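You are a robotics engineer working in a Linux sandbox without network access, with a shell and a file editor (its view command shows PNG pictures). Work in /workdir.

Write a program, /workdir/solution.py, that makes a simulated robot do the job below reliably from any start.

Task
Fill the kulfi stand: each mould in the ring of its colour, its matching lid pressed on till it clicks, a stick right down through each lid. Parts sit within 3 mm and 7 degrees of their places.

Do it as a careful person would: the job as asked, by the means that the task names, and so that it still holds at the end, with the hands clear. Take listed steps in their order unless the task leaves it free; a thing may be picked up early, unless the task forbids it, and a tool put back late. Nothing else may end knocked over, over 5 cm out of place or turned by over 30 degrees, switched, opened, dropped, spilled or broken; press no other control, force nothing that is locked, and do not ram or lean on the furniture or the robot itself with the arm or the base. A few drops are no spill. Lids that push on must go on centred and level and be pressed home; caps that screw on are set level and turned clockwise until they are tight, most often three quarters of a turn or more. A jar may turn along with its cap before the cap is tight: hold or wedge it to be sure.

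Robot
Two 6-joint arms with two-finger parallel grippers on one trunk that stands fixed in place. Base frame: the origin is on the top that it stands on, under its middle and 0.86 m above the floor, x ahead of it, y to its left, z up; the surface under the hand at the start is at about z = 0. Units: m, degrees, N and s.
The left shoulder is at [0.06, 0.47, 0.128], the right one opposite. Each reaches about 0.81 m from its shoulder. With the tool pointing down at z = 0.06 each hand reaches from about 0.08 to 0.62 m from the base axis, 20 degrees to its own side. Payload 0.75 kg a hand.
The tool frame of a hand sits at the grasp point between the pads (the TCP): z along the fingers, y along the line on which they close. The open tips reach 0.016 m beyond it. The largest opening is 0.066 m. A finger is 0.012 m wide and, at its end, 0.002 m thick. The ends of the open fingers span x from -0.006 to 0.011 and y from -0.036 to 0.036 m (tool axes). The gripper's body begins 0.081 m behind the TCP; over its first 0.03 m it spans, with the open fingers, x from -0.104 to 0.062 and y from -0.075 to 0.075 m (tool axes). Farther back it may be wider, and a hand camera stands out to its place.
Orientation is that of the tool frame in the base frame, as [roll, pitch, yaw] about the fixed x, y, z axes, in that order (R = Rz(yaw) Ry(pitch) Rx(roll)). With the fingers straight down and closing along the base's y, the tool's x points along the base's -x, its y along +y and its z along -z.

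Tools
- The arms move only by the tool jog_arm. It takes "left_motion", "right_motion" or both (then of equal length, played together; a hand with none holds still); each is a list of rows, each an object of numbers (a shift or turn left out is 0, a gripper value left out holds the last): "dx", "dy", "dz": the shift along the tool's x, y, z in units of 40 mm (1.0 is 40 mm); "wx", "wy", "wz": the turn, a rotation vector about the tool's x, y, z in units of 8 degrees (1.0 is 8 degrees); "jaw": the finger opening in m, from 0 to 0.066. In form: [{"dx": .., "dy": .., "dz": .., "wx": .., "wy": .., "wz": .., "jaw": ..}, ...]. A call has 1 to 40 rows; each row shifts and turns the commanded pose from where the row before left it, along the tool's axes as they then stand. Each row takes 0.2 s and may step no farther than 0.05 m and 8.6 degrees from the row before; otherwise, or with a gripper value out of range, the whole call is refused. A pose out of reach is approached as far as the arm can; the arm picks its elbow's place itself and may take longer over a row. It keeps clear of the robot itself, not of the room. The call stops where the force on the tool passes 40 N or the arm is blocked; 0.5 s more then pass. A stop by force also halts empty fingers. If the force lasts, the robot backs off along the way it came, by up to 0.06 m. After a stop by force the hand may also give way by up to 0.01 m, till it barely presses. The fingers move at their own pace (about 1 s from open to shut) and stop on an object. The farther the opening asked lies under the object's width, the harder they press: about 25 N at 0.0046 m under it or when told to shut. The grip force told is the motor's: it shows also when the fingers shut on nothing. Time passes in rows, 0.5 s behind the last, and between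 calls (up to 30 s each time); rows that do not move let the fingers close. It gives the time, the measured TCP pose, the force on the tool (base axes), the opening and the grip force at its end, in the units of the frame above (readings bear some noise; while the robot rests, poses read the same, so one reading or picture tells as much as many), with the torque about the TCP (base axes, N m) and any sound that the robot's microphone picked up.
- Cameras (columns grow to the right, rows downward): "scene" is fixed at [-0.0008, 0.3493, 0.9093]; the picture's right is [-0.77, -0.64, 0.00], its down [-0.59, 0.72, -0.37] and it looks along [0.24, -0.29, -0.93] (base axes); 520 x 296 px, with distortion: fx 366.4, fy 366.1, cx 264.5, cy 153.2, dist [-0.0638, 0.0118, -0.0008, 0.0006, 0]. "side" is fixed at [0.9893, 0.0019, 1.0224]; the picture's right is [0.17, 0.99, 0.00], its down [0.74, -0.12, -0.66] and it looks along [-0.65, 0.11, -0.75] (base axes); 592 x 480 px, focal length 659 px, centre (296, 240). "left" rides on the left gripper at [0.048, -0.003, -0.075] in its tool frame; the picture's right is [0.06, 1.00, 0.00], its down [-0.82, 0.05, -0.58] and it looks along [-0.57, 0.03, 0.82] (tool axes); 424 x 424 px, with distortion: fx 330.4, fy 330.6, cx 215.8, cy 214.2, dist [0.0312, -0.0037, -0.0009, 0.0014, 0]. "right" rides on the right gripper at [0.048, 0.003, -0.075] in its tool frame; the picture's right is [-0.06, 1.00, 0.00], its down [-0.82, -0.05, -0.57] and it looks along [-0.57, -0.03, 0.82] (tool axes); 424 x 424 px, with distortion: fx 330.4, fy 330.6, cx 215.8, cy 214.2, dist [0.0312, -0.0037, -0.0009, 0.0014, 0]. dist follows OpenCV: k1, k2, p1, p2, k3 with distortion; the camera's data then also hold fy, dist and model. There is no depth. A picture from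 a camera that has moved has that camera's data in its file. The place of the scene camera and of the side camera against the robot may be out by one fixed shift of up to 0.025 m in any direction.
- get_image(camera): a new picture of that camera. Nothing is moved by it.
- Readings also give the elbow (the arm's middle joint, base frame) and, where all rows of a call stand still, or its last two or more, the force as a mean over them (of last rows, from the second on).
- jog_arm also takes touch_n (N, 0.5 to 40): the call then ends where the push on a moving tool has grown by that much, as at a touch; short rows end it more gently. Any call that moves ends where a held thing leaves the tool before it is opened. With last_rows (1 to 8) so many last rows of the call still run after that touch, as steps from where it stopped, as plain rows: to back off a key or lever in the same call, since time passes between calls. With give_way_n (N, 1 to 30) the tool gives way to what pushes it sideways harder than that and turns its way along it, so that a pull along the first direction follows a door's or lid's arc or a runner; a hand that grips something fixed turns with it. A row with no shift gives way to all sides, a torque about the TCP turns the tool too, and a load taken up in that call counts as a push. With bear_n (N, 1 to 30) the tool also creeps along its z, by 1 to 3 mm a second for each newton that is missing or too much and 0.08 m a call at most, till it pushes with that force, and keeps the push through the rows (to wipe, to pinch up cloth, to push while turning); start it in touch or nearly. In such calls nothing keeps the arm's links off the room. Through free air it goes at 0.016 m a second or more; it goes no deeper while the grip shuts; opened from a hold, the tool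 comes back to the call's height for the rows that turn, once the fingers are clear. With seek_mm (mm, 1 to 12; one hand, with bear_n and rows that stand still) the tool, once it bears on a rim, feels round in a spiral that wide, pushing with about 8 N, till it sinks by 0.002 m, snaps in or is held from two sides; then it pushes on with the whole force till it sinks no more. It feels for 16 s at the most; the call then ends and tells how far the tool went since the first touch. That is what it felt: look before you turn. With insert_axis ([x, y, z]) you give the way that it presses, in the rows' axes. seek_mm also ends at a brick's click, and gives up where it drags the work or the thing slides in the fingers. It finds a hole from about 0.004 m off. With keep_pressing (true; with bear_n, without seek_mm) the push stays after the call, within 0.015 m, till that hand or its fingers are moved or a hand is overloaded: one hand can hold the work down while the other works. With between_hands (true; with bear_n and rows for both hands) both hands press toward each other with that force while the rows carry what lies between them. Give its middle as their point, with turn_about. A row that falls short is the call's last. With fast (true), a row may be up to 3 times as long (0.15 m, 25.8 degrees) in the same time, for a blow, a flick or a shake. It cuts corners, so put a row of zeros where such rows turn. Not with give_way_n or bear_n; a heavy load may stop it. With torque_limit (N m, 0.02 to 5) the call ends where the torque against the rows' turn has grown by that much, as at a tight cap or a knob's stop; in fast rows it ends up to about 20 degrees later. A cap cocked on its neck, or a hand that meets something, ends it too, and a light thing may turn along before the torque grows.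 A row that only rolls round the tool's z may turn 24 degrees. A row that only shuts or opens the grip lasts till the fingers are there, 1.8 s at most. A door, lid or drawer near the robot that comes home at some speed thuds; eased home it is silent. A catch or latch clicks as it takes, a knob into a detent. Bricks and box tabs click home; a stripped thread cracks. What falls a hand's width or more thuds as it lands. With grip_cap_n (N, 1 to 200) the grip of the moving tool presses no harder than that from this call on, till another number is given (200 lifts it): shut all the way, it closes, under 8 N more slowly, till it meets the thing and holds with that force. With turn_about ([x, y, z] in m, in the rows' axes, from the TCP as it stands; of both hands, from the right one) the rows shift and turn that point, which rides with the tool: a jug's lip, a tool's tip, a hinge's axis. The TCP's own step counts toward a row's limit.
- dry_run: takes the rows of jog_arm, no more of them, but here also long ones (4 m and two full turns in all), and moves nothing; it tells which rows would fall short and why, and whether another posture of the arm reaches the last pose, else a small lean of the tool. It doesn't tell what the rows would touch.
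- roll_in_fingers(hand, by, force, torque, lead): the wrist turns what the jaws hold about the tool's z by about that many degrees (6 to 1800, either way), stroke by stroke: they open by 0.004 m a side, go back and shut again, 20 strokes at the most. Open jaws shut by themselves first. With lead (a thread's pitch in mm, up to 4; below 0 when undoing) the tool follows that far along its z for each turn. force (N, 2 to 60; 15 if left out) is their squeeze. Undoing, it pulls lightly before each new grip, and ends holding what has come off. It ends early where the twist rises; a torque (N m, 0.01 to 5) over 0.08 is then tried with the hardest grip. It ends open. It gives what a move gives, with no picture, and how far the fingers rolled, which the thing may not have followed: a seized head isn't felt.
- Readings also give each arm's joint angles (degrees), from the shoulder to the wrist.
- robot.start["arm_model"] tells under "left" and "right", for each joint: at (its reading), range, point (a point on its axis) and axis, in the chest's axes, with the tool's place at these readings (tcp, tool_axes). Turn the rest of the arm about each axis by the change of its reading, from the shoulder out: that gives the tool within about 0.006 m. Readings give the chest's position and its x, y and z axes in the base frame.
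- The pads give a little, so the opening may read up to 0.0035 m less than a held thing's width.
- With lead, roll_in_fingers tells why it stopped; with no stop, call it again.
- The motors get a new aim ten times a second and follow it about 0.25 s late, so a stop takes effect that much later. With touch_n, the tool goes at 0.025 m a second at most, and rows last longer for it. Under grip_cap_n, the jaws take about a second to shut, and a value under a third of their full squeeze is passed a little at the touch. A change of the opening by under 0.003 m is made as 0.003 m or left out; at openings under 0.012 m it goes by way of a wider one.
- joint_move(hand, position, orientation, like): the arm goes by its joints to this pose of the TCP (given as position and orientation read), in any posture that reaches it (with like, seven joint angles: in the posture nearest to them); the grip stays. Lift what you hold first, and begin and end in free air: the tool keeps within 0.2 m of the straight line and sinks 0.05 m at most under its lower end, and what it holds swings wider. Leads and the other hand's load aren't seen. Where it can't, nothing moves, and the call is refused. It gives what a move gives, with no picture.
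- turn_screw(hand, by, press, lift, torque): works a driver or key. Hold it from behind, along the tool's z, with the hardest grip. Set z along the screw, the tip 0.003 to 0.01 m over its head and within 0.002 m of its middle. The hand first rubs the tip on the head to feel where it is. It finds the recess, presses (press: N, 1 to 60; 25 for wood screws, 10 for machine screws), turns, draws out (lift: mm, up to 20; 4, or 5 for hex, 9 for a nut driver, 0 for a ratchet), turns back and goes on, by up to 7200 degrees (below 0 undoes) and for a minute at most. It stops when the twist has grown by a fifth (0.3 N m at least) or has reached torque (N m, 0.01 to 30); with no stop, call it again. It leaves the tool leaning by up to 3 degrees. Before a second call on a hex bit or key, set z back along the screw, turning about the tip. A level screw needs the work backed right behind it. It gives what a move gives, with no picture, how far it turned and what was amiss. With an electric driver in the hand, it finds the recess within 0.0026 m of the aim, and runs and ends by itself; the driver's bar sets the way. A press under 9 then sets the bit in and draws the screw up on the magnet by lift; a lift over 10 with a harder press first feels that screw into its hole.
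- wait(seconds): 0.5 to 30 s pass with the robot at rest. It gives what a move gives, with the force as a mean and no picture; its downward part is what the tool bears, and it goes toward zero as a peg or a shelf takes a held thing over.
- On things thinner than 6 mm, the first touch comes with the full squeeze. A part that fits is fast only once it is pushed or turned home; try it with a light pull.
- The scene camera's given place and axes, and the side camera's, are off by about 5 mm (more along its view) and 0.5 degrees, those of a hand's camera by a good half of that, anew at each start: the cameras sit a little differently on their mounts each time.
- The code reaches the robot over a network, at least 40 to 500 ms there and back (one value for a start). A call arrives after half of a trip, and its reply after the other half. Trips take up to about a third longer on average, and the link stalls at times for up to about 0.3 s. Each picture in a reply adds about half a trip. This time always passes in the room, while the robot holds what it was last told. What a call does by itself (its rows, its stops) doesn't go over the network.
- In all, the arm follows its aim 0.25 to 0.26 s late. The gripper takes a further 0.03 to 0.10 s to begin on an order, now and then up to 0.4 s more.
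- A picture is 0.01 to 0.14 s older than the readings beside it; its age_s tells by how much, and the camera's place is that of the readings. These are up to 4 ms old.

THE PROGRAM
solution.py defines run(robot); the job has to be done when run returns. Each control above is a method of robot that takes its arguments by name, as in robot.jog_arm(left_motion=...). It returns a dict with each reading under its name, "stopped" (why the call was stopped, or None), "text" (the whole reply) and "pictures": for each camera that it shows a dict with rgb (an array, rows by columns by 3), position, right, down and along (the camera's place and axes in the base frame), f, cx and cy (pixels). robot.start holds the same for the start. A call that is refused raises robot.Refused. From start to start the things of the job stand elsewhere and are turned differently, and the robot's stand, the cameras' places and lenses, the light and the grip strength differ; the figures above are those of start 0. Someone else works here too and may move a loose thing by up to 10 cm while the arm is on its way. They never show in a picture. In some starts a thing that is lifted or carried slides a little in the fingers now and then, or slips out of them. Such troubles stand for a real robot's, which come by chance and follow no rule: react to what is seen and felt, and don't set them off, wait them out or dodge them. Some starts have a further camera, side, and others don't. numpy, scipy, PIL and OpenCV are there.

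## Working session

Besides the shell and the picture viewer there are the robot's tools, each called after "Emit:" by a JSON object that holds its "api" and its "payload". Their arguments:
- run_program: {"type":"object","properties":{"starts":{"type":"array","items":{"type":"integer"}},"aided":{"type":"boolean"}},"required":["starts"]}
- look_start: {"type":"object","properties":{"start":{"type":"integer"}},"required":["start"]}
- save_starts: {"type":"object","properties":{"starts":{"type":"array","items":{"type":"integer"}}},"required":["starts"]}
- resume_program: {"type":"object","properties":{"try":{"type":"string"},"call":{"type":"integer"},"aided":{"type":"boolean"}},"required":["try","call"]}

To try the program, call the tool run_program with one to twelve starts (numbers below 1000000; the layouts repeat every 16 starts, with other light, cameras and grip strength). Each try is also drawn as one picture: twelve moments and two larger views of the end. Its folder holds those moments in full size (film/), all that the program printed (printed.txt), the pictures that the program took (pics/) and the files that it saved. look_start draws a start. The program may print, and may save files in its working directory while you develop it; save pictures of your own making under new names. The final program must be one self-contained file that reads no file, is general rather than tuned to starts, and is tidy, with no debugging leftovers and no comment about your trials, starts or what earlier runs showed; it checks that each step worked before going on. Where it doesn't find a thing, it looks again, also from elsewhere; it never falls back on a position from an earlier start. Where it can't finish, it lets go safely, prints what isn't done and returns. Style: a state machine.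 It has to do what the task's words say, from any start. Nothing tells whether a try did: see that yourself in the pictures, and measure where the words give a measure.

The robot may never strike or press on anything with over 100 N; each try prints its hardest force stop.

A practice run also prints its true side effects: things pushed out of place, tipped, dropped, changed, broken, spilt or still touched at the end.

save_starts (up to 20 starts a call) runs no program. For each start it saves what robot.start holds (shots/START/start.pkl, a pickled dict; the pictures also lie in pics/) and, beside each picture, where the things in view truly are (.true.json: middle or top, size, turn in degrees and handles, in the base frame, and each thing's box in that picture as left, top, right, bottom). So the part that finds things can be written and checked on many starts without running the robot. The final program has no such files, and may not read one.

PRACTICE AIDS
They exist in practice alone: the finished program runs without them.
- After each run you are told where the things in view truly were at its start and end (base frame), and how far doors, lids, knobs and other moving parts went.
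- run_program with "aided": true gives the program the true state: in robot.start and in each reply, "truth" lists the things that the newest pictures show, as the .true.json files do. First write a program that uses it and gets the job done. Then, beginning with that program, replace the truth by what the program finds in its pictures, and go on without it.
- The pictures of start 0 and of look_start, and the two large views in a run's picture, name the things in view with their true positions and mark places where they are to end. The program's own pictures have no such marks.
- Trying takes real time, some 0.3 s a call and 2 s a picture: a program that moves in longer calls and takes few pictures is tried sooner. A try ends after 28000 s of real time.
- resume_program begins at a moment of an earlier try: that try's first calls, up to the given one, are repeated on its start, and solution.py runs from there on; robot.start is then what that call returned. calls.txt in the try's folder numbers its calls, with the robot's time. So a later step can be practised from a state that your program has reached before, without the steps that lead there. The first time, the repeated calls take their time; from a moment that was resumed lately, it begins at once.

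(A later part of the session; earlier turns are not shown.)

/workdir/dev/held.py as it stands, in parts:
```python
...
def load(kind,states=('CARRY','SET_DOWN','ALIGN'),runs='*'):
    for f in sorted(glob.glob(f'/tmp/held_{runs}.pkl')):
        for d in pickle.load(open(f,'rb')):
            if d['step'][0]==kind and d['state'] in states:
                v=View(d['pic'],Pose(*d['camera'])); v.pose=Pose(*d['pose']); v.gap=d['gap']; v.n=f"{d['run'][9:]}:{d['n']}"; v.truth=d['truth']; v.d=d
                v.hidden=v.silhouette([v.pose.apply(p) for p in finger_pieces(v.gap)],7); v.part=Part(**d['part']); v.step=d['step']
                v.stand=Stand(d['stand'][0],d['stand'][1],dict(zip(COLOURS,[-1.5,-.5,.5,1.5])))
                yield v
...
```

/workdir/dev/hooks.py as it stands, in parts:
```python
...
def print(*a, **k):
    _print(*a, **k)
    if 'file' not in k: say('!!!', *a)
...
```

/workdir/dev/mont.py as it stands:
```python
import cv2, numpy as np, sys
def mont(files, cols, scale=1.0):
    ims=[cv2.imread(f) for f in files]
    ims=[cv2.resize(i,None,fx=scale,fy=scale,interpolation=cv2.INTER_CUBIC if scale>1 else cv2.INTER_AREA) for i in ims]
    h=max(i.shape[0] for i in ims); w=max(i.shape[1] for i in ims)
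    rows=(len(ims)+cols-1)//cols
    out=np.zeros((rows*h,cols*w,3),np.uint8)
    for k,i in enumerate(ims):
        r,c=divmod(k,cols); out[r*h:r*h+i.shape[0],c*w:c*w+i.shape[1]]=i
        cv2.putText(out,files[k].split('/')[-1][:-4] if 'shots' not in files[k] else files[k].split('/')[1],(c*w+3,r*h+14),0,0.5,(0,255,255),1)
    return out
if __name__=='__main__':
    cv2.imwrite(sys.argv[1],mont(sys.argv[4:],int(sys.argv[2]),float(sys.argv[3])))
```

Emit:
{"api": "run_program", "payload": {"starts": [1008,1025,1044,1061,1078,1096,1113,1132,1150,1167,1170,1187]}}

```text
start 1008: the program ran to its end; ended at 725 s after 453 calls; force stops 0; side effects: none; picture: runs/024_start1008/film.png
truly, at the start (base frame, m): red kulfi mould middle [0.213, 0.127, 0.046], turned -23.0 degrees; kulfi stick middle [0.236, -0.025, 0.062], turned -90.0 degrees; yellow kulfi mould middle [0.133, 0.318, 0.018], turned -113.0 degrees; kulfi stick middle [0.296, -0.024, 0.062], turned -90.0 degrees; green kulfi mould middle [0.22, 0.065, 0.046], turned -90.0 degrees; kulfi stick middle [0.356, -0.024, 0.062], turned -90.0 degrees; blue kulfi mould middle [0.184, 0.227, 0.046], turned 148.0 degrees; kulfi stick middle [0.416, -0.024, 0.062], turned -90.0 degrees; red mould lid middle [0.38, 0.39, 0.02], turned 38.0 degrees; yellow mould lid middle [0.481, 0.098, 0.018], turned -116.0 degrees; green mould lid middle [0.265, 0.415, 0.02], turned -90.0 degrees; blue mould lid middle [0.396, 0.267, 0.02], turned -85.0 degrees; rolling pin middle [0.35, 0.535, 0.019], turned -90.0 degrees; lime press lever middle [0.655, 0.38, 0.307], turned to 100.0 degrees (shut 0.0, open 100.0); coconut scraper crank middle [0.46, -0.177, 0.11], turned to 0.0 degrees (shut 0.0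, open 360.0); grey parts board middle [0.325, 0.2, 0.024], turned -90.0 degrees
truly, at the end (base frame, m): red kulfi mould middle [0.32, 0.301, 0.055], turned 9.0 degrees; kulfi stick middle [0.319, 0.097, 0.08], turned -84.0 degrees; yellow kulfi mould middle [0.32, 0.233, 0.055], turned 42.0 degrees; kulfi stick middle [0.321, 0.166, 0.08], turned -74.0 degrees; green kulfi mould middle [0.321, 0.166, 0.055], turned -57.0 degrees; kulfi stick middle [0.32, 0.233, 0.08], turned -70.0 degrees; blue kulfi mould middle [0.32, 0.097, 0.055], turned 153.0 degrees; kulfi stick middle [0.32, 0.301, 0.08], turned 41.0 degrees; red mould lid middle [0.32, 0.301, 0.095], turned 7.0 degrees; yellow mould lid middle [0.32, 0.233, 0.095], turned 6.0 degrees; green mould lid middle [0.321, 0.166, 0.095], turned -121.0 degrees; blue mould lid middle [0.32, 0.097, 0.095], turned 28.0 degrees; spice box lid middle [0.3, -0.53, 0.072], turned -90.0 degrees; round spice box middle [0.3, -0.53, 0.028], turned -90.0 degrees; rolling pin middle [0.35, 0.535, 0.019], turned -90.0 degrees; peanut meal bowl middle [0.2, -0.34, 0.019], turned -90.0 degrees
truly, parts that move: lime press lever turns from 0 (shut) to 100 (open) degrees: 100 at the start, 100 to 100 on the way, 100 at the end; coconut scraper crank turns from 0 (shut) to 360 (open) degrees: 0 at the start, 0 to 0 on the way, 0 at the end; coffee mill crank turns from 0 (shut) to 360 (open) degrees: 0 at the start, 0 to 0 on the way, 0 at the end
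The stand is filled.

start 1025: the program ran to its end; ended at 648 s after 350 calls; force stops 0; side effects: none; picture: runs/024_start1025/film.png
truly, at the start (base frame, m): red kulfi mould middle [0.184, 0.134, 0.046], turned -109.0 degrees; kulfi stick middle [0.236, -0.025, 0.062], turned -90.0 degrees; yellow kulfi mould middle [0.22, 0.335, 0.046], turned -90.0 degrees; kulfi stick middle [0.296, -0.024, 0.062], turned -90.0 degrees; green kulfi mould middle [0.22, 0.065, 0.046], turned -90.0 degrees; kulfi stick middle [0.356, -0.024, 0.062], turned -90.0 degrees; blue kulfi mould middle [0.22, 0.245, 0.046], turned -90.0 degrees; kulfi stick middle [0.416, -0.024, 0.062], turned -90.0 degrees; red mould lid middle [0.368, 0.439, 0.02], turned -80.0 degrees; yellow mould lid middle [0.422, 0.049, 0.02], turned 76.0 degrees; green mould lid middle [0.265, 0.415, 0.02], turned -90.0 degrees; blue mould lid middle [0.482, 0.277, 0.018], turned 76.0 degrees; coconut scraper crank middle [0.46, -0.177, 0.11], turned to 0.0 degrees (shut 0.0, open 360.0); grey parts board middle [0.325, 0.2, 0.024], turned -90.0 degrees; kulfi stand middle [0.32, 0.2, 0.032], turned -90.0 degrees; rolling pin middle [0.35, 0.535, 0.019], turned -90.0 degrees
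truly, at the end (base frame, m): red kulfi mould middle [0.321, 0.302, 0.055], turned -66.0 degrees; kulfi stick middle [0.321, 0.098, 0.08], turned -82.0 degrees; yellow kulfi mould middle [0.319, 0.234, 0.055], turned -109.0 degrees; kulfi stick middle [0.32, 0.165, 0.08], turned -83.0 degrees; green kulfi mould middle [0.32, 0.165, 0.055], turned -87.0 degrees; kulfi stick middle [0.319, 0.233, 0.08], turned -69.0 degrees; blue kulfi mould middle [0.321, 0.097, 0.055], turned -92.0 degrees; kulfi stick middle [0.32, 0.301, 0.08], turned -129.0 degrees; red mould lid middle [0.321, 0.302, 0.095], turned -96.0 degrees; yellow mould lid middle [0.319, 0.234, 0.095], turned -147.0 degrees; green mould lid middle [0.32, 0.165, 0.095], turned -112.0 degrees; blue mould lid middle [0.321, 0.097, 0.095], turned -77.0 degrees; spice box lid middle [0.3, -0.53, 0.072], turned -90.0 degrees; rolling pin middle [0.35, 0.535, 0.019], turned -90.0 degrees; round spice box middle [0.3, -0.53, 0.028], turned -90.0 degrees; peanut meal bowl middle [0.2, -0.34, 0.019], turned -90.0 degrees
truly, parts that move: coconut scraper crank turns from 0 (shut) to 360 (open) degrees: 0 at the start, 0 to 0 on the way, 0 at the end; lime press lever turns from 0 (shut) to 100 (open) degrees: 100 at the start, 100 to 100 on the way, 100 at the end; coffee mill crank turns from 0 (shut) to 360 (open) degrees: 0 at the start, 0 to 0 on the way, 0 at the end
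The stand is filled.

start 1044: the program ran to its end; ended at 648 s after 359 calls; force stops 0; side effects: none; picture: runs/024_start1044/film.png
truly, at the start (base frame, m): red kulfi mould middle [0.176, 0.132, 0.046], turned 47.0 degrees; kulfi stick middle [0.236, -0.024, 0.062], turned -90.0 degrees; yellow kulfi mould middle [0.236, 0.31, 0.046], turned -9.0 degrees; kulfi stick middle [0.296, -0.024, 0.062], turned -90.0 degrees; green kulfi mould middle [0.233, 0.038, 0.046], turned -87.0 degrees; kulfi stick middle [0.356, -0.024, 0.062], turned -90.0 degrees; blue kulfi mould middle [0.198, 0.221, 0.046], turned 170.0 degrees; kulfi stick middle [0.416, -0.025, 0.062], turned -90.0 degrees; red mould lid middle [0.355, 0.415, 0.02], turned -90.0 degrees; yellow mould lid middle [0.452, 0.082, 0.02], turned 77.0 degrees; green mould lid middle [0.265, 0.415, 0.02], turned -90.0 degrees; blue mould lid middle [0.442, 0.286, 0.02], turned 105.0 degrees; spice box lid middle [0.3, -0.53, 0.072], turned -90.0 degrees; round spice box middle [0.3, -0.53, 0.028], turned -90.0 degrees; peanut meal bowl middle [0.2, -0.34, 0.019], turned -90.0 degrees; coconut scraper crank middle [0.46, -0.177, 0.11], turned to 0.0 degrees (shut 0.0, open 360.0)
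truly, at the end (base frame, m): red kulfi mould middle [0.32, 0.302, 0.055], turned 81.0 degrees; kulfi stick middle [0.319, 0.098, 0.08], turned -60.0 degrees; yellow kulfi mould middle [0.319, 0.234, 0.055], turned -35.0 degrees; kulfi stick middle [0.319, 0.165, 0.08], turned -75.0 degrees; green kulfi mould middle [0.319, 0.166, 0.055], turned -60.0 degrees; kulfi stick middle [0.319, 0.233, 0.08], turned -69.0 degrees; blue kulfi mould middle [0.319, 0.098, 0.055], turned 166.0 degrees; kulfi stick middle [0.32, 0.302, 0.08], turned -118.0 degrees; red mould lid middle [0.32, 0.302, 0.095], turned -114.0 degrees; yellow mould lid middle [0.319, 0.234, 0.095], turned -176.0 degrees; green mould lid middle [0.319, 0.166, 0.095], turned -155.0 degrees; blue mould lid middle [0.319, 0.098, 0.095], turned -156.0 degrees; spice box lid middle [0.3, -0.53, 0.072], turned -90.0 degrees; round spice box middle [0.3, -0.53, 0.028], turned -90.0 degrees; rolling pin middle [0.35, 0.535, 0.019], turned -90.0 degrees; peanut meal bowl middle [0.2, -0.34, 0.019], turned -90.0 degrees
truly, parts that move: coconut scraper crank turns from 0 (shut) to 360 (open) degrees: 0 at the start, 0 to 0 on the way, 0 at the end; lime press lever turns from 0 (shut) to 100 (open) degrees: 100 at the start, 100 to 100 on the way, 100 at the end; coffee mill crank turns from 0 (shut) to 360 (open) degrees: 0 at the start, 0 to 0 on the way, 0 at the end
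grip: the green mould is no longer there
The stand is filled.

start 1061: the program ran to its end; ended at 786 s after 368 calls; force stops 0; side effects: none; picture: runs/024_start1061/film.png
truly, at the start (base frame, m): red kulfi mould middle [0.192, 0.152, 0.046], turned -113.0 degrees; kulfi stick middle [0.236, -0.024, 0.062], turned -90.0 degrees; yellow kulfi mould middle [0.186, 0.325, 0.046], turned 116.0 degrees; kulfi stick middle [0.296, -0.024, 0.062], turned -90.0 degrees; green kulfi mould middle [0.223, 0.044, 0.046], turned 21.0 degrees; kulfi stick middle [0.356, -0.024, 0.062], turned -90.0 degrees; blue kulfi mould middle [0.195, 0.229, 0.046], turned 163.0 degrees; kulfi stick middle [0.416, -0.025, 0.062], turned -90.0 degrees; red mould lid middle [0.355, 0.415, 0.02], turned -90.0 degrees; yellow mould lid middle [0.464, 0.114, 0.02], turned -132.0 degrees; green mould lid middle [0.265, 0.415, 0.02], turned -90.0 degrees; blue mould lid middle [0.491, 0.288, 0.016], turned -3.0 degrees; spice box lid middle [0.3, -0.53, 0.072], turned -90.0 degrees; round spice box middle [0.3, -0.53, 0.028], turned -90.0 degrees; peanut meal bowl middle [0.2, -0.34, 0.019], turned -90.0 degrees; coconut scraper crank middle [0.46, -0.177, 0.11], turned to 0.0 degrees (shut 0.0, open 360.0)
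truly, at the end (base frame, m): red kulfi mould middle [0.32, 0.301, 0.055], turned -83.0 degrees; kulfi stick middle [0.321, 0.098, 0.08], turned -71.0 degrees; yellow kulfi mould middle [0.32, 0.234, 0.055], turned 106.0 degrees; kulfi stick middle [0.321, 0.167, 0.08], turned -73.0 degrees; green kulfi mould middle [0.32, 0.167, 0.055], turned 36.0 degrees; kulfi stick middle [0.32, 0.233, 0.08], turned -58.0 degrees; blue kulfi mould middle [0.321, 0.098, 0.055], turned 163.0 degrees; kulfi stick middle [0.32, 0.301, 0.08], turned -127.0 degrees; red mould lid middle [0.32, 0.301, 0.095], turned -113.0 degrees; yellow mould lid middle [0.32, 0.234, 0.095], turned -32.0 degrees; green mould lid middle [0.32, 0.167, 0.095], turned -70.0 degrees; blue mould lid middle [0.321, 0.098, 0.095], turned -152.0 degrees; spice box lid middle [0.3, -0.53, 0.072], turned -90.0 degrees; round spice box middle [0.3, -0.53, 0.028], turned -90.0 degrees; rolling pin middle [0.35, 0.535, 0.019], turned -90.0 degrees; peanut meal bowl middle [0.2, -0.34, 0.019], turned -90.0 degrees
truly, parts that move: coconut scraper crank turns from 0 (shut) to 360 (open) degrees: 0 at the start, 0 to 0 on the way, 0 at the end; lime press lever turns from 0 (shut) to 100 (open) degrees: 100 at the start, 100 to 100 on the way, 100 at the end; coffee mill crank turns from 0 (shut) to 360 (open) degrees: 0 at the start, 0 to 0 on the way, 0 at the end
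grip: the green lid is no longer there
The stand is filled.

start 1078: the program ran to its end; ended at 701 s after 358 calls; force stops 0; side effects: none; picture: runs/024_start1078/film.png
truly, at the start (base frame, m): red kulfi mould middle [0.22, 0.155, 0.046], turned -90.0 degrees; kulfi stick middle [0.236, -0.024, 0.062], turned -90.0 degrees; yellow kulfi mould middle [0.138, 0.287, 0.018], turned -89.0 degrees; kulfi stick middle [0.296, -0.024, 0.062], turned -90.0 degrees; green kulfi mould middle [0.226, 0.043, 0.046], turned 21.0 degrees; kulfi stick middle [0.356, -0.024, 0.062], turned -90.0 degrees; blue kulfi mould middle [0.236, 0.243, 0.046], turned -90.0 degrees; kulfi stick middle [0.416, -0.024, 0.062], turned -90.0 degrees; red mould lid middle [0.355, 0.415, 0.02], turned -90.0 degrees; yellow mould lid middle [0.487, 0.085, 0.017], turned -102.0 degrees; green mould lid middle [0.265, 0.415, 0.02], turned -90.0 degrees; blue mould lid middle [0.422, 0.299, 0.02], turned 101.0 degrees; spice box lid middle [0.3, -0.53, 0.072], turned -90.0 degrees; round spice box middle [0.3, -0.53, 0.028], turned -90.0 degrees; peanut meal bowl middle [0.2, -0.34, 0.019], turned -90.0 degrees; coconut scraper crank middle [0.46, -0.177, 0.11], turned to 0.0 degrees (shut 0.0, open 360.0)
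truly, at the end (base frame, m): red kulfi mould middle [0.32, 0.301, 0.055], turned -63.0 degrees; kulfi stick middle [0.32, 0.098, 0.08], turned -78.0 degrees; yellow kulfi mould middle [0.321, 0.234, 0.055], turned 91.0 degrees; kulfi stick middle [0.32, 0.165, 0.08], turned -71.0 degrees; green kulfi mould middle [0.32, 0.165, 0.055], turned 36.0 degrees; kulfi stick middle [0.321, 0.234, 0.08], turned -71.0 degrees; blue kulfi mould middle [0.32, 0.098, 0.055], turned -102.0 degrees; kulfi stick middle [0.321, 0.301, 0.08], turned -116.0 degrees; red mould lid middle [0.32, 0.301, 0.095], turned -106.0 degrees; yellow mould lid middle [0.321, 0.234, 0.095], turned 32.0 degrees; green mould lid middle [0.32, 0.165, 0.095], turned -120.0 degrees; blue mould lid middle [0.32, 0.098, 0.095], turned -96.0 degrees; spice box lid middle [0.3, -0.53, 0.072], turned -90.0 degrees; round spice box middle [0.3, -0.53, 0.028], turned -90.0 degrees; rolling pin middle [0.35, 0.535, 0.019], turned -90.0 degrees; peanut meal bowl middle [0.2, -0.34, 0.019], turned -90.0 degrees
truly, parts that move: coconut scraper crank turns from 0 (shut) to 360 (open) degrees: 0 at the start, 0 to 0 on the way, 0 at the end; lime press lever turns from 0 (shut) to 100 (open) degrees: 100 at the start, 100 to 100 on the way, 100 at the end; coffee mill crank turns from 0 (shut) to 360 (open) degrees: 0 at the start, 0 to 0 on the way, 0 at the end
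The stand is filled.

start 1096: the program ran to its end; ended at 856 s after 428 calls; force stops 0; side effects: none; picture: runs/024_start1096/film.png
truly, at the start (base frame, m): red kulfi mould middle [0.191, 0.151, 0.046], turned 57.0 degrees; kulfi stick middle [0.236, -0.024, 0.062], turned -90.0 degrees; yellow kulfi mould middle [0.115, 0.339, 0.019], turned -22.0 degrees; kulfi stick middle [0.296, -0.024, 0.062], turned -90.0 degrees; green kulfi mould middle [0.203, 0.079, 0.046], turned 76.0 degrees; kulfi stick middle [0.356, -0.024, 0.062], turned -90.0 degrees; blue kulfi mould middle [0.13, 0.248, 0.018], turned -93.0 degrees; kulfi stick middle [0.416, -0.025, 0.062], turned -90.0 degrees; red mould lid middle [0.352, 0.39, 0.02], turned 92.0 degrees; yellow mould lid middle [0.464, 0.075, 0.02], turned -42.0 degrees; green mould lid middle [0.265, 0.415, 0.02], turned -90.0 degrees; blue mould lid middle [0.445, 0.368, 0.02], turned 101.0 degrees; lime press lever middle [0.655, 0.38, 0.307], turned to 100.0 degrees (shut 0.0, open 100.0); coconut scraper crank middle [0.46, -0.177, 0.11], turned to 0.0 degrees (shut 0.0, open 360.0); grey parts board middle [0.325, 0.2, 0.024], turned -90.0 degrees; kulfi stand middle [0.32, 0.2, 0.032], turned -90.0 degrees
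truly, at the end (base frame, m): red kulfi mould middle [0.321, 0.302, 0.055], turned 100.0 degrees; kulfi stick middle [0.32, 0.097, 0.08], turned -87.0 degrees; yellow kulfi mould middle [0.32, 0.234, 0.055], turned -156.0 degrees; kulfi stick middle [0.321, 0.166, 0.08], turned -73.0 degrees; green kulfi mould middle [0.321, 0.167, 0.055], turned 112.0 degrees; kulfi stick middle [0.32, 0.234, 0.08], turned -71.0 degrees; blue kulfi mould middle [0.32, 0.097, 0.055], turned 105.0 degrees; kulfi stick middle [0.321, 0.302, 0.08], turned -125.0 degrees; red mould lid middle [0.321, 0.302, 0.095], turned 61.0 degrees; yellow mould lid middle [0.32, 0.234, 0.095], turned 69.0 degrees; green mould lid middle [0.321, 0.167, 0.095], turned -112.0 degrees; blue mould lid middle [0.32, 0.097, 0.095], turned -109.0 degrees; spice box lid middle [0.3, -0.53, 0.072], turned -90.0 degrees; rolling pin middle [0.35, 0.535, 0.019], turned -90.0 degrees; round spice box middle [0.3, -0.53, 0.028], turned -90.0 degrees; peanut meal bowl middle [0.2, -0.34, 0.019], turned -90.0 degrees
truly, parts that move: lime press lever turns from 0 (shut) to 100 (open) degrees: 100 at the start, 100 to 100 on the way, 100 at the end; coconut scraper crank turns from 0 (shut) to 360 (open) degrees: 0 at the start, 0 to 0 on the way, 0 at the end; coffee mill crank turns from 0 (shut) to 360 (open) degrees: 0 at the start, 0 to 0 on the way, 0 at the end
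enter: the yellow lid has turned in the fingers
The stand is filled.

start 1113: the program ran to its end; ended at 574 s after 332 calls; force stops 0; side effects: none; picture: runs/024_start1113/film.png
truly, at the start (base frame, m): red kulfi mould middle [0.135, 0.209, 0.019], turned -94.0 degrees; kulfi stick middle [0.236, 0.026, 0.062], turned -90.0 degrees; yellow kulfi mould middle [0.195, 0.359, 0.046], turned -122.0 degrees; kulfi stick middle [0.296, 0.026, 0.062], turned -90.0 degrees; green kulfi mould middle [0.217, 0.093, 0.046], turned 125.0 degrees; kulfi stick middle [0.356, 0.026, 0.062], turned -90.0 degrees; blue kulfi mould middle [0.18, 0.278, 0.046], turned -173.0 degrees; kulfi stick middle [0.416, 0.025, 0.062], turned -90.0 degrees; red mould lid middle [0.367, 0.45, 0.02], turned 178.0 degrees; yellow mould lid middle [0.432, 0.173, 0.02], turned 26.0 degrees; green mould lid middle [0.265, 0.465, 0.02], turned -90.0 degrees; blue mould lid middle [0.48, 0.318, 0.018], turned 119.0 degrees; spice box lid middle [0.3, -0.48, 0.072], turned -90.0 degrees; round spice box middle [0.3, -0.48, 0.028], turned -90.0 degrees; peanut meal bowl middle [0.2, -0.29, 0.019], turned -90.0 degrees; sev plate middle [0.675, -0.47, 0.009], turned -90.0 degrees
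truly, at the end (base frame, m): red kulfi mould middle [0.32, 0.351, 0.055], turned -20.0 degrees; kulfi stick middle [0.32, 0.148, 0.08], turned -73.0 degrees; yellow kulfi mould middle [0.32, 0.284, 0.055], turned -112.0 degrees; kulfi stick middle [0.321, 0.215, 0.08], turned -74.0 degrees; green kulfi mould middle [0.321, 0.215, 0.055], turned 121.0 degrees; kulfi stick middle [0.32, 0.284, 0.08], turned -73.0 degrees; blue kulfi mould middle [0.32, 0.148, 0.055], turned -179.0 degrees; kulfi stick middle [0.32, 0.351, 0.08], turned -38.0 degrees; red mould lid middle [0.32, 0.351, 0.095], turned 158.0 degrees; yellow mould lid middle [0.32, 0.284, 0.095], turned 155.0 degrees; green mould lid middle [0.321, 0.215, 0.095], turned -157.0 degrees; blue mould lid middle [0.32, 0.148, 0.095], turned -95.0 degrees; spice box lid middle [0.3, -0.48, 0.072], turned -90.0 degrees; round spice box middle [0.3, -0.48, 0.028], turned -90.0 degrees; rolling pin middle [0.35, 0.585, 0.019], turned -90.0 degrees; kulfi stand middle [0.32, 0.25, 0.032], turned -90.0 degrees
truly, parts that move: lime press lever turns from 0 (shut) to 100 (open) degrees: 100 at the start, 100 to 100 on the way, 100 at the end; coffee mill crank turns from 0 (shut) to 360 (open) degrees: 0 at the start, 0 to 0 on the way, 0 at the end; coconut scraper crank turns from 0 (shut) to 360 (open) degrees: 0 at the start, 0 to 0 on the way, 0 at the end
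The stand is filled.

start 1132: the program ran to its end; ended at 545 s after 335 calls; force stops 0; side effects: none; picture: runs/024_start1132/film.png
truly, at the start (base frame, m): red kulfi mould middle [0.208, 0.129, 0.046], turned -111.0 degrees; kulfi stick middle [0.236, -0.024, 0.062], turned -90.0 degrees; yellow kulfi mould middle [0.192, 0.347, 0.046], turned 50.0 degrees; kulfi stick middle [0.296, -0.024, 0.062], turned -90.0 degrees; green kulfi mould middle [0.179, 0.015, 0.046], turned -108.0 degrees; kulfi stick middle [0.356, -0.024, 0.062], turned -90.0 degrees; blue kulfi mould middle [0.22, 0.245, 0.046], turned -90.0 degrees; kulfi stick middle [0.416, -0.025, 0.062], turned -90.0 degrees; red mould lid middle [0.355, 0.415, 0.02], turned -90.0 degrees; yellow mould lid middle [0.456, 0.095, 0.02], turned 115.0 degrees; green mould lid middle [0.265, 0.415, 0.02], turned -90.0 degrees; blue mould lid middle [0.41, 0.309, 0.02], turned 93.0 degrees; coconut scraper crank middle [0.46, -0.177, 0.11], turned to 0.0 degrees (shut 0.0, open 360.0); grey parts board middle [0.325, 0.2, 0.024], turned -90.0 degrees; kulfi stand middle [0.32, 0.2, 0.032], turned -90.0 degrees; coconut half middle [0.24, -0.24, 0.025], turned -90.0 degrees
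truly, at the end (base frame, m): red kulfi mould middle [0.32, 0.302, 0.055], turned -76.0 degrees; kulfi stick middle [0.32, 0.098, 0.08], turned -74.0 degrees; yellow kulfi mould middle [0.32, 0.234, 0.055], turned 40.0 degrees; kulfi stick middle [0.32, 0.165, 0.08], turned -78.0 degrees; green kulfi mould middle [0.32, 0.165, 0.055], turned -96.0 degrees; kulfi stick middle [0.32, 0.234, 0.08], turned -67.0 degrees; blue kulfi mould middle [0.32, 0.098, 0.055], turned -90.0 degrees; kulfi stick middle [0.32, 0.302, 0.08], turned -122.0 degrees; red mould lid middle [0.32, 0.302, 0.095], turned -97.0 degrees; yellow mould lid middle [0.32, 0.234, 0.095], turned -155.0 degrees; green mould lid middle [0.32, 0.165, 0.095], turned -125.0 degrees; blue mould lid middle [0.32, 0.098, 0.095], turned -106.0 degrees; spice box lid middle [0.3, -0.53, 0.072], turned -90.0 degrees; round spice box middle [0.3, -0.53, 0.028], turned -90.0 degrees; rolling pin middle [0.35, 0.535, 0.019], turned -90.0 degrees; peanut meal bowl middle [0.2, -0.34, 0.019], turned -90.0 degrees
truly, parts that move: coconut scraper crank turns from 0 (shut) to 360 (open) degrees: 0 at the start, 0 to 0 on the way, 0 at the end; lime press lever turns from 0 (shut) to 100 (open) degrees: 100 at the start, 100 to 100 on the way, 100 at the end; coffee mill crank turns from 0 (shut) to 360 (open) degrees: 0 at the start, 0 to 0 on the way, 0 at the end
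The stand is filled.

start 1150: the program ran to its end; ended at 789 s after 406 calls; force stops 0; side effects: none; picture: runs/024_start1150/film.png
truly, at the start (base frame, m): red kulfi mould middle [0.178, 0.089, 0.046], turned 85.0 degrees; kulfi stick middle [0.236, -0.075, 0.062], turned -90.0 degrees; yellow kulfi mould middle [0.138, 0.281, 0.019], turned 87.0 degrees; kulfi stick middle [0.296, -0.074, 0.062], turned -90.0 degrees; green kulfi mould middle [0.22, 0.015, 0.046], turned -90.0 degrees; kulfi stick middle [0.356, -0.074, 0.062], turned -90.0 degrees; blue kulfi mould middle [0.237, 0.203, 0.046], turned 115.0 degrees; kulfi stick middle [0.416, -0.074, 0.062], turned -90.0 degrees; red mould lid middle [0.355, 0.365, 0.02], turned -90.0 degrees; yellow mould lid middle [0.479, 0.07, 0.019], turned -51.0 degrees; green mould lid middle [0.265, 0.365, 0.02], turned -90.0 degrees; blue mould lid middle [0.431, 0.335, 0.02], turned -161.0 degrees; lime press lever middle [0.655, 0.33, 0.307], turned to 100.0 degrees (shut 0.0, open 100.0); rolling pin middle [0.35, 0.485, 0.019], turned -90.0 degrees; grey parts board middle [0.325, 0.15, 0.024], turned -90.0 degrees; kulfi stand middle [0.32, 0.15, 0.032], turned -90.0 degrees
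truly, at the end (base frame, m): red kulfi mould middle [0.32, 0.252, 0.055], turned 125.0 degrees; kulfi stick middle [0.321, 0.048, 0.08], turned -73.0 degrees; yellow kulfi mould middle [0.319, 0.183, 0.055], turned -123.0 degrees; kulfi stick middle [0.321, 0.117, 0.08], turned -85.0 degrees; green kulfi mould middle [0.321, 0.117, 0.055], turned -65.0 degrees; kulfi stick middle [0.32, 0.183, 0.08], turned 69.0 degrees; blue kulfi mould middle [0.32, 0.048, 0.055], turned 91.0 degrees; kulfi stick middle [0.32, 0.251, 0.08], turned -124.0 degrees; red mould lid middle [0.32, 0.252, 0.095], turned -96.0 degrees; yellow mould lid middle [0.319, 0.183, 0.095], turned 68.0 degrees; green mould lid middle [0.321, 0.117, 0.095], turned -113.0 degrees; blue mould lid middle [0.32, 0.048, 0.095], turned -36.0 degrees; spice box lid middle [0.3, -0.58, 0.072], turned -90.0 degrees; rolling pin middle [0.35, 0.485, 0.019], turned -90.0 degrees; round spice box middle [0.3, -0.58, 0.028], turned -90.0 degrees; peanut meal bowl middle [0.2, -0.39, 0.019], turned -90.0 degrees
truly, parts that move: lime press lever turns from 0 (shut) to 100 (open) degrees: 100 at the start, 100 to 100 on the way, 100 at the end; coffee mill crank turns from 0 (shut) to 360 (open) degrees: 0 at the start, 0 to 0 on the way, 0 at the end; coconut scraper crank turns from 0 (shut) to 360 (open) degrees: 0 at the start, 0 to 0 on the way, 0 at the end
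enter: the stick has been pushed aside
The stand is filled.

start 1167: the program ran to its end; ended at 633 s after 346 calls; force stops 0; side effects: none; picture: runs/024_start1167/film.png
truly, at the start (base frame, m): red kulfi mould middle [0.22, 0.155, 0.046], turned -90.0 degrees; kulfi stick middle [0.236, -0.024, 0.062], turned -90.0 degrees; yellow kulfi mould middle [0.188, 0.341, 0.046], turned -137.0 degrees; kulfi stick middle [0.296, -0.024, 0.062], turned -90.0 degrees; green kulfi mould middle [0.181, 0.056, 0.046], turned 46.0 degrees; kulfi stick middle [0.356, -0.024, 0.062], turned -90.0 degrees; blue kulfi mould middle [0.136, 0.244, 0.019], turned 80.0 degrees; kulfi stick middle [0.416, -0.024, 0.062], turned -90.0 degrees; red mould lid middle [0.37, 0.397, 0.02], turned 165.0 degrees; yellow mould lid middle [0.491, 0.055, 0.016], turned -95.0 degrees; green mould lid middle [0.265, 0.415, 0.02], turned -90.0 degrees; blue mould lid middle [0.44, 0.309, 0.02], turned -128.0 degrees; grey parts board middle [0.325, 0.2, 0.024], turned -90.0 degrees; coconut scraper crank middle [0.46, -0.177, 0.11], turned to 0.0 degrees (shut 0.0, open 360.0); kulfi stand middle [0.32, 0.2, 0.032], turned -90.0 degrees; coconut half middle [0.24, -0.24, 0.025], turned -90.0 degrees
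truly, at the end (base frame, m): red kulfi mould middle [0.32, 0.301, 0.055], turned -57.0 degrees; kulfi stick middle [0.32, 0.098, 0.08], turned -82.0 degrees; yellow kulfi mould middle [0.32, 0.234, 0.055], turned -161.0 degrees; kulfi stick middle [0.32, 0.165, 0.08], turned -73.0 degrees; green kulfi mould middle [0.32, 0.165, 0.055], turned 62.0 degrees; kulfi stick middle [0.32, 0.234, 0.08], turned -78.0 degrees; blue kulfi mould middle [0.32, 0.098, 0.055], turned -128.0 degrees; kulfi stick middle [0.32, 0.302, 0.08], turned 49.0 degrees; red mould lid middle [0.32, 0.301, 0.095], turned 151.0 degrees; yellow mould lid middle [0.32, 0.234, 0.095], turned 38.0 degrees; green mould lid middle [0.32, 0.165, 0.095], turned -121.0 degrees; blue mould lid middle [0.32, 0.098, 0.095], turned 19.0 degrees; spice box lid middle [0.3, -0.53, 0.072], turned -90.0 degrees; round spice box middle [0.3, -0.53, 0.028], turned -90.0 degrees; rolling pin middle [0.35, 0.535, 0.019], turned -90.0 degrees; peanut meal bowl middle [0.2, -0.34, 0.019], turned -90.0 degrees
truly, parts that move: coconut scraper crank turns from 0 (shut) to 360 (open) degrees: 0 at the start, 0 to 0 on the way, 0 at the end; lime press lever turns from 0 (shut) to 100 (open) degrees: 100 at the start, 100 to 100 on the way, 100 at the end; coffee mill crank turns from 0 (shut) to 360 (open) degrees: 0 at the start, 0 to 0 on the way, 0 at the end
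enter: the blue lid has turned in the fingers
The stand is filled.

start 1170: the program ran to its end; ended at 738 s after 364 calls; force stops 0; side effects: none; picture: runs/024_start1170/film.png
truly, at the start (base frame, m): red kulfi mould middle [0.22, 0.155, 0.046], turned -90.0 degrees; kulfi stick middle [0.236, -0.024, 0.062], turned -90.0 degrees; yellow kulfi mould middle [0.18, 0.388, 0.046], turned 50.0 degrees; kulfi stick middle [0.296, -0.024, 0.062], turned -90.0 degrees; green kulfi mould middle [0.138, 0.058, 0.018], turned -66.0 degrees; kulfi stick middle [0.356, -0.024, 0.062], turned -90.0 degrees; blue kulfi mould middle [0.179, 0.234, 0.046], turned 127.0 degrees; kulfi stick middle [0.416, -0.024, 0.062], turned -90.0 degrees; red mould lid middle [0.355, 0.415, 0.02], turned -90.0 degrees; yellow mould lid middle [0.467, 0.111, 0.02], turned 76.0 degrees; green mould lid middle [0.265, 0.415, 0.02], turned -90.0 degrees; blue mould lid middle [0.461, 0.334, 0.02], turned -113.0 degrees; coconut scraper crank middle [0.46, -0.177, 0.11], turned to 0.0 degrees (shut 0.0, open 360.0); grey parts board middle [0.325, 0.2, 0.024], turned -90.0 degrees; kulfi stand middle [0.32, 0.2, 0.032], turned -90.0 degrees; coconut half middle [0.24, -0.24, 0.025], turned -90.0 degrees
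truly, at the end (base frame, m): red kulfi mould middle [0.32, 0.302, 0.055], turned -60.0 degrees; kulfi stick middle [0.32, 0.098, 0.08], turned -72.0 degrees; yellow kulfi mould middle [0.321, 0.234, 0.055], turned 21.0 degrees; kulfi stick middle [0.32, 0.165, 0.08], turned -80.0 degrees; green kulfi mould middle [0.319, 0.165, 0.055], turned 152.0 degrees; kulfi stick middle [0.321, 0.235, 0.08], turned -67.0 degrees; blue kulfi mould middle [0.32, 0.098, 0.055], turned 121.0 degrees; kulfi stick middle [0.32, 0.302, 0.08], turned -125.0 degrees; red mould lid middle [0.32, 0.302, 0.095], turned -122.0 degrees; yellow mould lid middle [0.321, 0.234, 0.095], turned -176.0 degrees; green mould lid middle [0.319, 0.165, 0.095], turned -157.0 degrees; blue mould lid middle [0.32, 0.098, 0.095], turned 32.0 degrees; spice box lid middle [0.3, -0.53, 0.072], turned -90.0 degrees; round spice box middle [0.3, -0.53, 0.028], turned -90.0 degrees; rolling pin middle [0.35, 0.535, 0.019], turned -90.0 degrees; peanut meal bowl middle [0.2, -0.34, 0.019], turned -90.0 degrees
truly, parts that move: coconut scraper crank turns from 0 (shut) to 360 (open) degrees: 0 at the start, 0 to 0 on the way, 0 at the end; lime press lever turns from 0 (shut) to 100 (open) degrees: 100 at the start, 100 to 100 on the way, 100 at the end; coffee mill crank turns from 0 (shut) to 360 (open) degrees: 0 at the start, 0 to 0 on the way, 0 at the end; fourth top prep drawer slides from 0 (shut) to 290 (open) mm: 0 at the start, 0 to 0 on the way, 0 at the end
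The stand is filled.

start 1187: the program ran to its end; ended at 655 s after 412 calls; force stops 0; side effects: none; picture: runs/024_start1187/film.png
truly, at the start (base frame, m): red kulfi mould middle [0.209, 0.131, 0.046], turned -54.0 degrees; kulfi stick middle [0.236, -0.024, 0.062], turned -90.0 degrees; yellow kulfi mould middle [0.126, 0.294, 0.019], turned 60.0 degrees; kulfi stick middle [0.296, -0.024, 0.062], turned -90.0 degrees; green kulfi mould middle [0.177, 0.008, 0.046], turned 102.0 degrees; kulfi stick middle [0.356, -0.024, 0.062], turned -90.0 degrees; blue kulfi mould middle [0.138, 0.222, 0.019], turned 91.0 degrees; kulfi stick middle [0.416, -0.025, 0.062], turned -90.0 degrees; red mould lid middle [0.375, 0.424, 0.02], turned 70.0 degrees; yellow mould lid middle [0.438, 0.041, 0.02], turned -117.0 degrees; green mould lid middle [0.265, 0.415, 0.02], turned -90.0 degrees; blue mould lid middle [0.461, 0.327, 0.02], turned 70.0 degrees; spice box lid middle [0.3, -0.53, 0.072], turned -90.0 degrees; round spice box middle [0.3, -0.53, 0.028], turned -90.0 degrees; kulfi stand middle [0.32, 0.2, 0.032], turned -90.0 degrees; peanut meal bowl middle [0.2, -0.34, 0.019], turned -90.0 degrees
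truly, at the end (base frame, m): red kulfi mould middle [0.32, 0.301, 0.055], turned -25.0 degrees; kulfi stick middle [0.321, 0.098, 0.08], turned -69.0 degrees; yellow kulfi mould middle [0.319, 0.233, 0.055], turned -152.0 degrees; kulfi stick middle [0.32, 0.164, 0.08], turned -73.0 degrees; green kulfi mould middle [0.321, 0.165, 0.055], turned 119.0 degrees; kulfi stick middle [0.319, 0.233, 0.08], turned -61.0 degrees; blue kulfi mould middle [0.321, 0.098, 0.055], turned -80.0 degrees; kulfi stick middle [0.32, 0.301, 0.08], turned -127.0 degrees; red mould lid middle [0.32, 0.301, 0.095], turned 52.0 degrees; yellow mould lid middle [0.319, 0.233, 0.095], turned -100.0 degrees; green mould lid middle [0.321, 0.165, 0.095], turned -130.0 degrees; blue mould lid middle [0.321, 0.098, 0.095], turned -9.0 degrees; spice box lid middle [0.3, -0.53, 0.072], turned -90.0 degrees; rolling pin middle [0.35, 0.535, 0.019], turned -90.0 degrees; round spice box middle [0.3, -0.53, 0.028], turned -90.0 degrees; peanut meal bowl middle [0.2, -0.34, 0.019], turned -90.0 degrees
truly, parts that move: lime press lever turns from 0 (shut) to 100 (open) degrees: 100 at the start, 100 to 100 on the way, 100 at the end; coffee mill crank turns from 0 (shut) to 360 (open) degrees: 0 at the start, 0 to 0 on the way, 0 at the end; coconut scraper crank turns from 0 (shut) to 360 (open) degrees: 0 at the start, 0 to 0 on the way, 0 at the end
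The stand is filled.
```

```bash
cd /workdir && ls runs/024_start1096 runs/024_start1096/film; ls runs/024_start1096/pics | wc -l; ls runs/024_start1096/pics | head -5; head -5 runs/024_start1096/calls.txt | cut -c1-250; python3 -c "
from PIL import Image; print(Image.open('runs/024_start1096/film.png').size)"
```

```text
runs/024_start1096:
calls.txt
film
film.png
pics
printed.txt
solution.py

runs/024_start1096/film:
00_0s.png
01_31s.png
02_77s.png
03_102s.png
04_130s.png
05_193s.png
06_254s.png
07_369s.png
08_463s.png
09_571s.png
10_785s.png
11_856s.png
254
000_left.json
000_left.png
000_right.json
000_right.png
000_scene.json
1 6.8 s jog_arm
2 11.8 s jog_arm
3 12.1 s get_image
4 15.8 s jog_arm
5 16.1 s get_image
(1280, 1000)
```

View /workdir/runs/024_start1096/film.png

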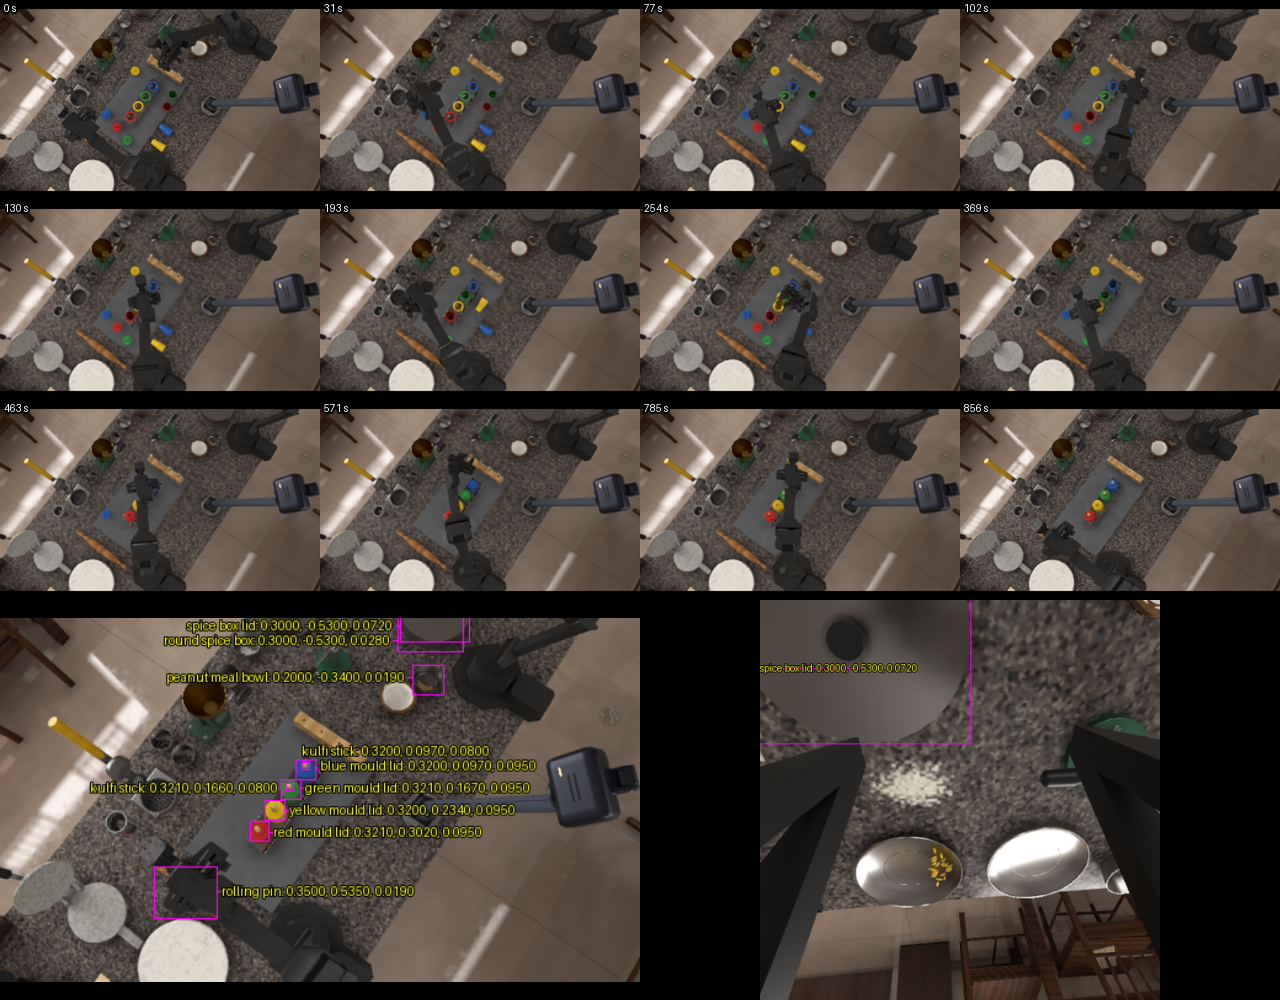

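```bash
cd /workdir && fs=""; for d in runs/024_start*; do f=$(ls $d/pics/*_left.png | tail -3 | head -1); cp $f /tmp/$(basename $d | cut -c10-).png; fs="$fs /tmp/$(basename $d | cut -c10-).png"; done; python3 dev/mont.py /tmp/m.png 4 0.7 $fs; for s in 1096 1150 1167; do cat runs/024_start$s/printed.txt; done; ls runs/024_start1150/pics/*_left.png | xargs -n1 basename | cut -c1-3 | tr '\n' ' '; grep -c . runs/024_start1150/calls.txt; cat runs/024_start1150/pics/050_left.json | head -c 900
```

```text
enter: the yellow lid has turned in the fingers
The stand is filled.
enter: the stick has been pushed aside
The stand is filled.
enter: the blue lid has turned in the fingers
The stand is filled.
000 004 007 010 012 015 017 021 023 026 029 031 039 041 052 055 057 065 067 077 079 082 089 091 100 126 128 137 139 148 151 153 160 162 169 178 181 183 190 192 200 210 213 215 221 224 231 241 245 247 254 257 271 281 284 286 292 294 297 304 306 308 316 318 321 327 330 332 338 340 345 353 355 357 359 361 363 366 368 370 372 374 376 378 380 383 385 394 396 398 404 407 410 413 415 418 425 427 429 432 434 436 438 440 442 444 446 448 450 452 406cat: runs/024_start1150/pics/050_left.json: No such file or directory
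```

View /tmp/m.png

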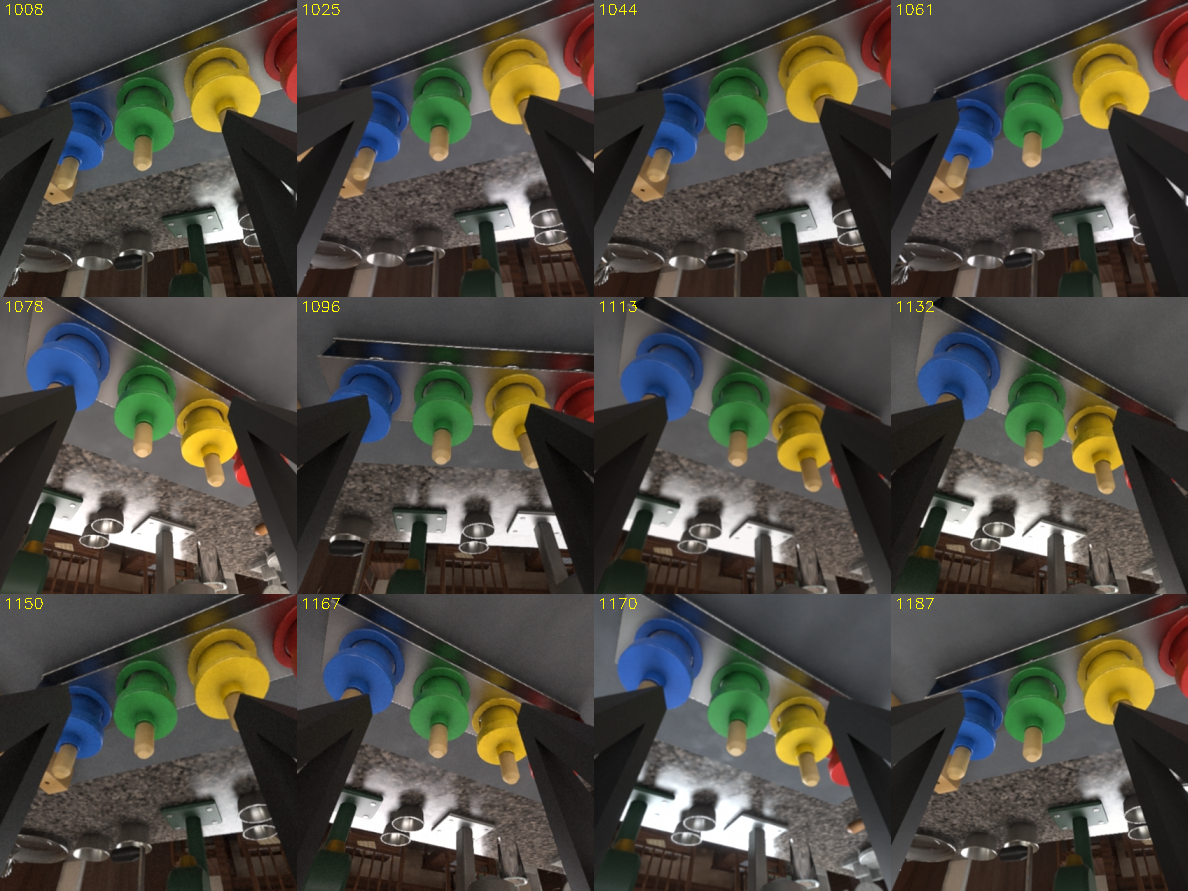

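```bash
cd /workdir && python3 dev/mont.py /tmp/m.png 6 0.5 $(for n in 304 306 308 316 318 321 327 330 332 338 340 345; do echo runs/024_start1150/pics/${n}_left.png; done)
python3 - <<'P'
import json,glob,numpy as np
for s in (1096,1167):
    out=[]
    for f in sorted(glob.glob(f'runs/024_start{s}/pics/*_left.json')):
        out.append((f[-13:-10],np.array(json.load(open(f))['position'])))
    # runs of three or more pictures from nearly the same spot, seen from above
    for i in range(len(out)-2):
        if all(np.linalg.norm((out[i+k][1]-out[i][1])[:2])<0.008 for k in (1,2)): print(s,[out[i+k][0] for k in range(3)],out[i][1].round(3))
P
```

```text
1096 ['329', '331', '334'] [0.337 0.328 0.313]
1096 ['351', '353', '356'] [0.273 0.276 0.293]
1096 ['374', '376', '380'] [0.282 0.2   0.3  ]
1096 ['437', '439', '442'] [0.294 0.135 0.305]
1167 ['281', '284', '287'] [0.292 0.284 0.311]
1167 ['304', '306', '309'] [0.272 0.278 0.292]
1167 ['326', '328', '332'] [0.281 0.2   0.303]
1167 ['349', '351', '356'] [0.296 0.139 0.305]
```

View /tmp/m.png

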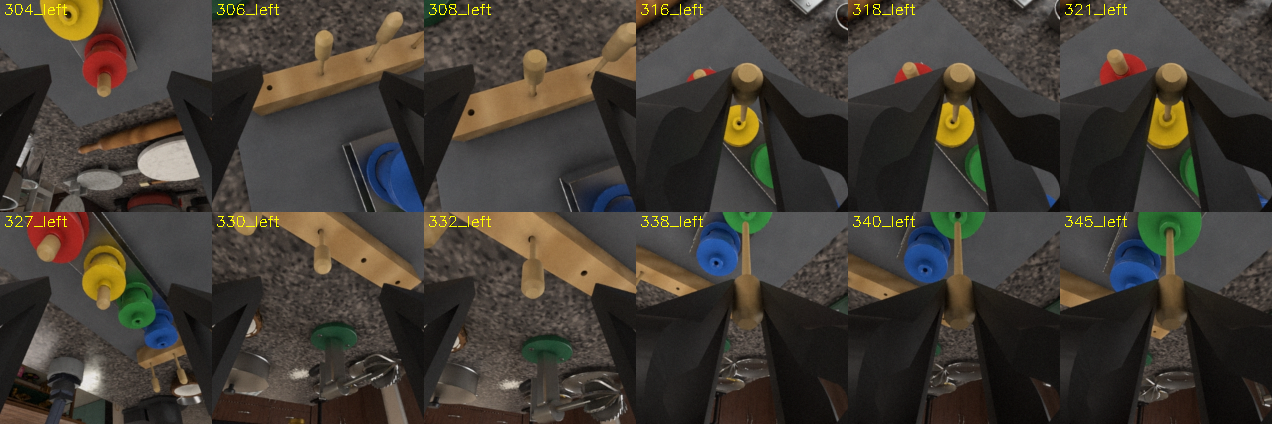

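```bash
cd /workdir && python3 dev/mont.py /tmp/m.png 4 0.75 $(for n in 353 396 398 404 407 410 413 415 418 425; do echo runs/024_start1150/pics/${n}_left.png; done)
python3 - <<'P'
import json,glob,numpy as np
for s in (1096,1167):
    L=[f[-13:-10] for f in sorted(glob.glob(f'runs/024_start{s}/pics/*_left.json'))]
    print(s,' '.join(L[35:85]))
P
```

```text
1096 142 144 152 154 163 167 169 177 179 188 190 192 199 201 208 219 222 224 230 233 235 237 244 254 256 258 265 267 274 285 288 290 298 300 308 318 320 322 329 331 334 341 343 345 351 353 356 364 366 368
1167 159 161 163 170 173 180 192 195 197 203 206 215 228 232 234 242 244 246 248 260 269 272 274 281 284 287 293 296 298 304 306 309 316 318 320 326 328 332 338 340 342 349 351 356 362 364 367 369 371 373
```

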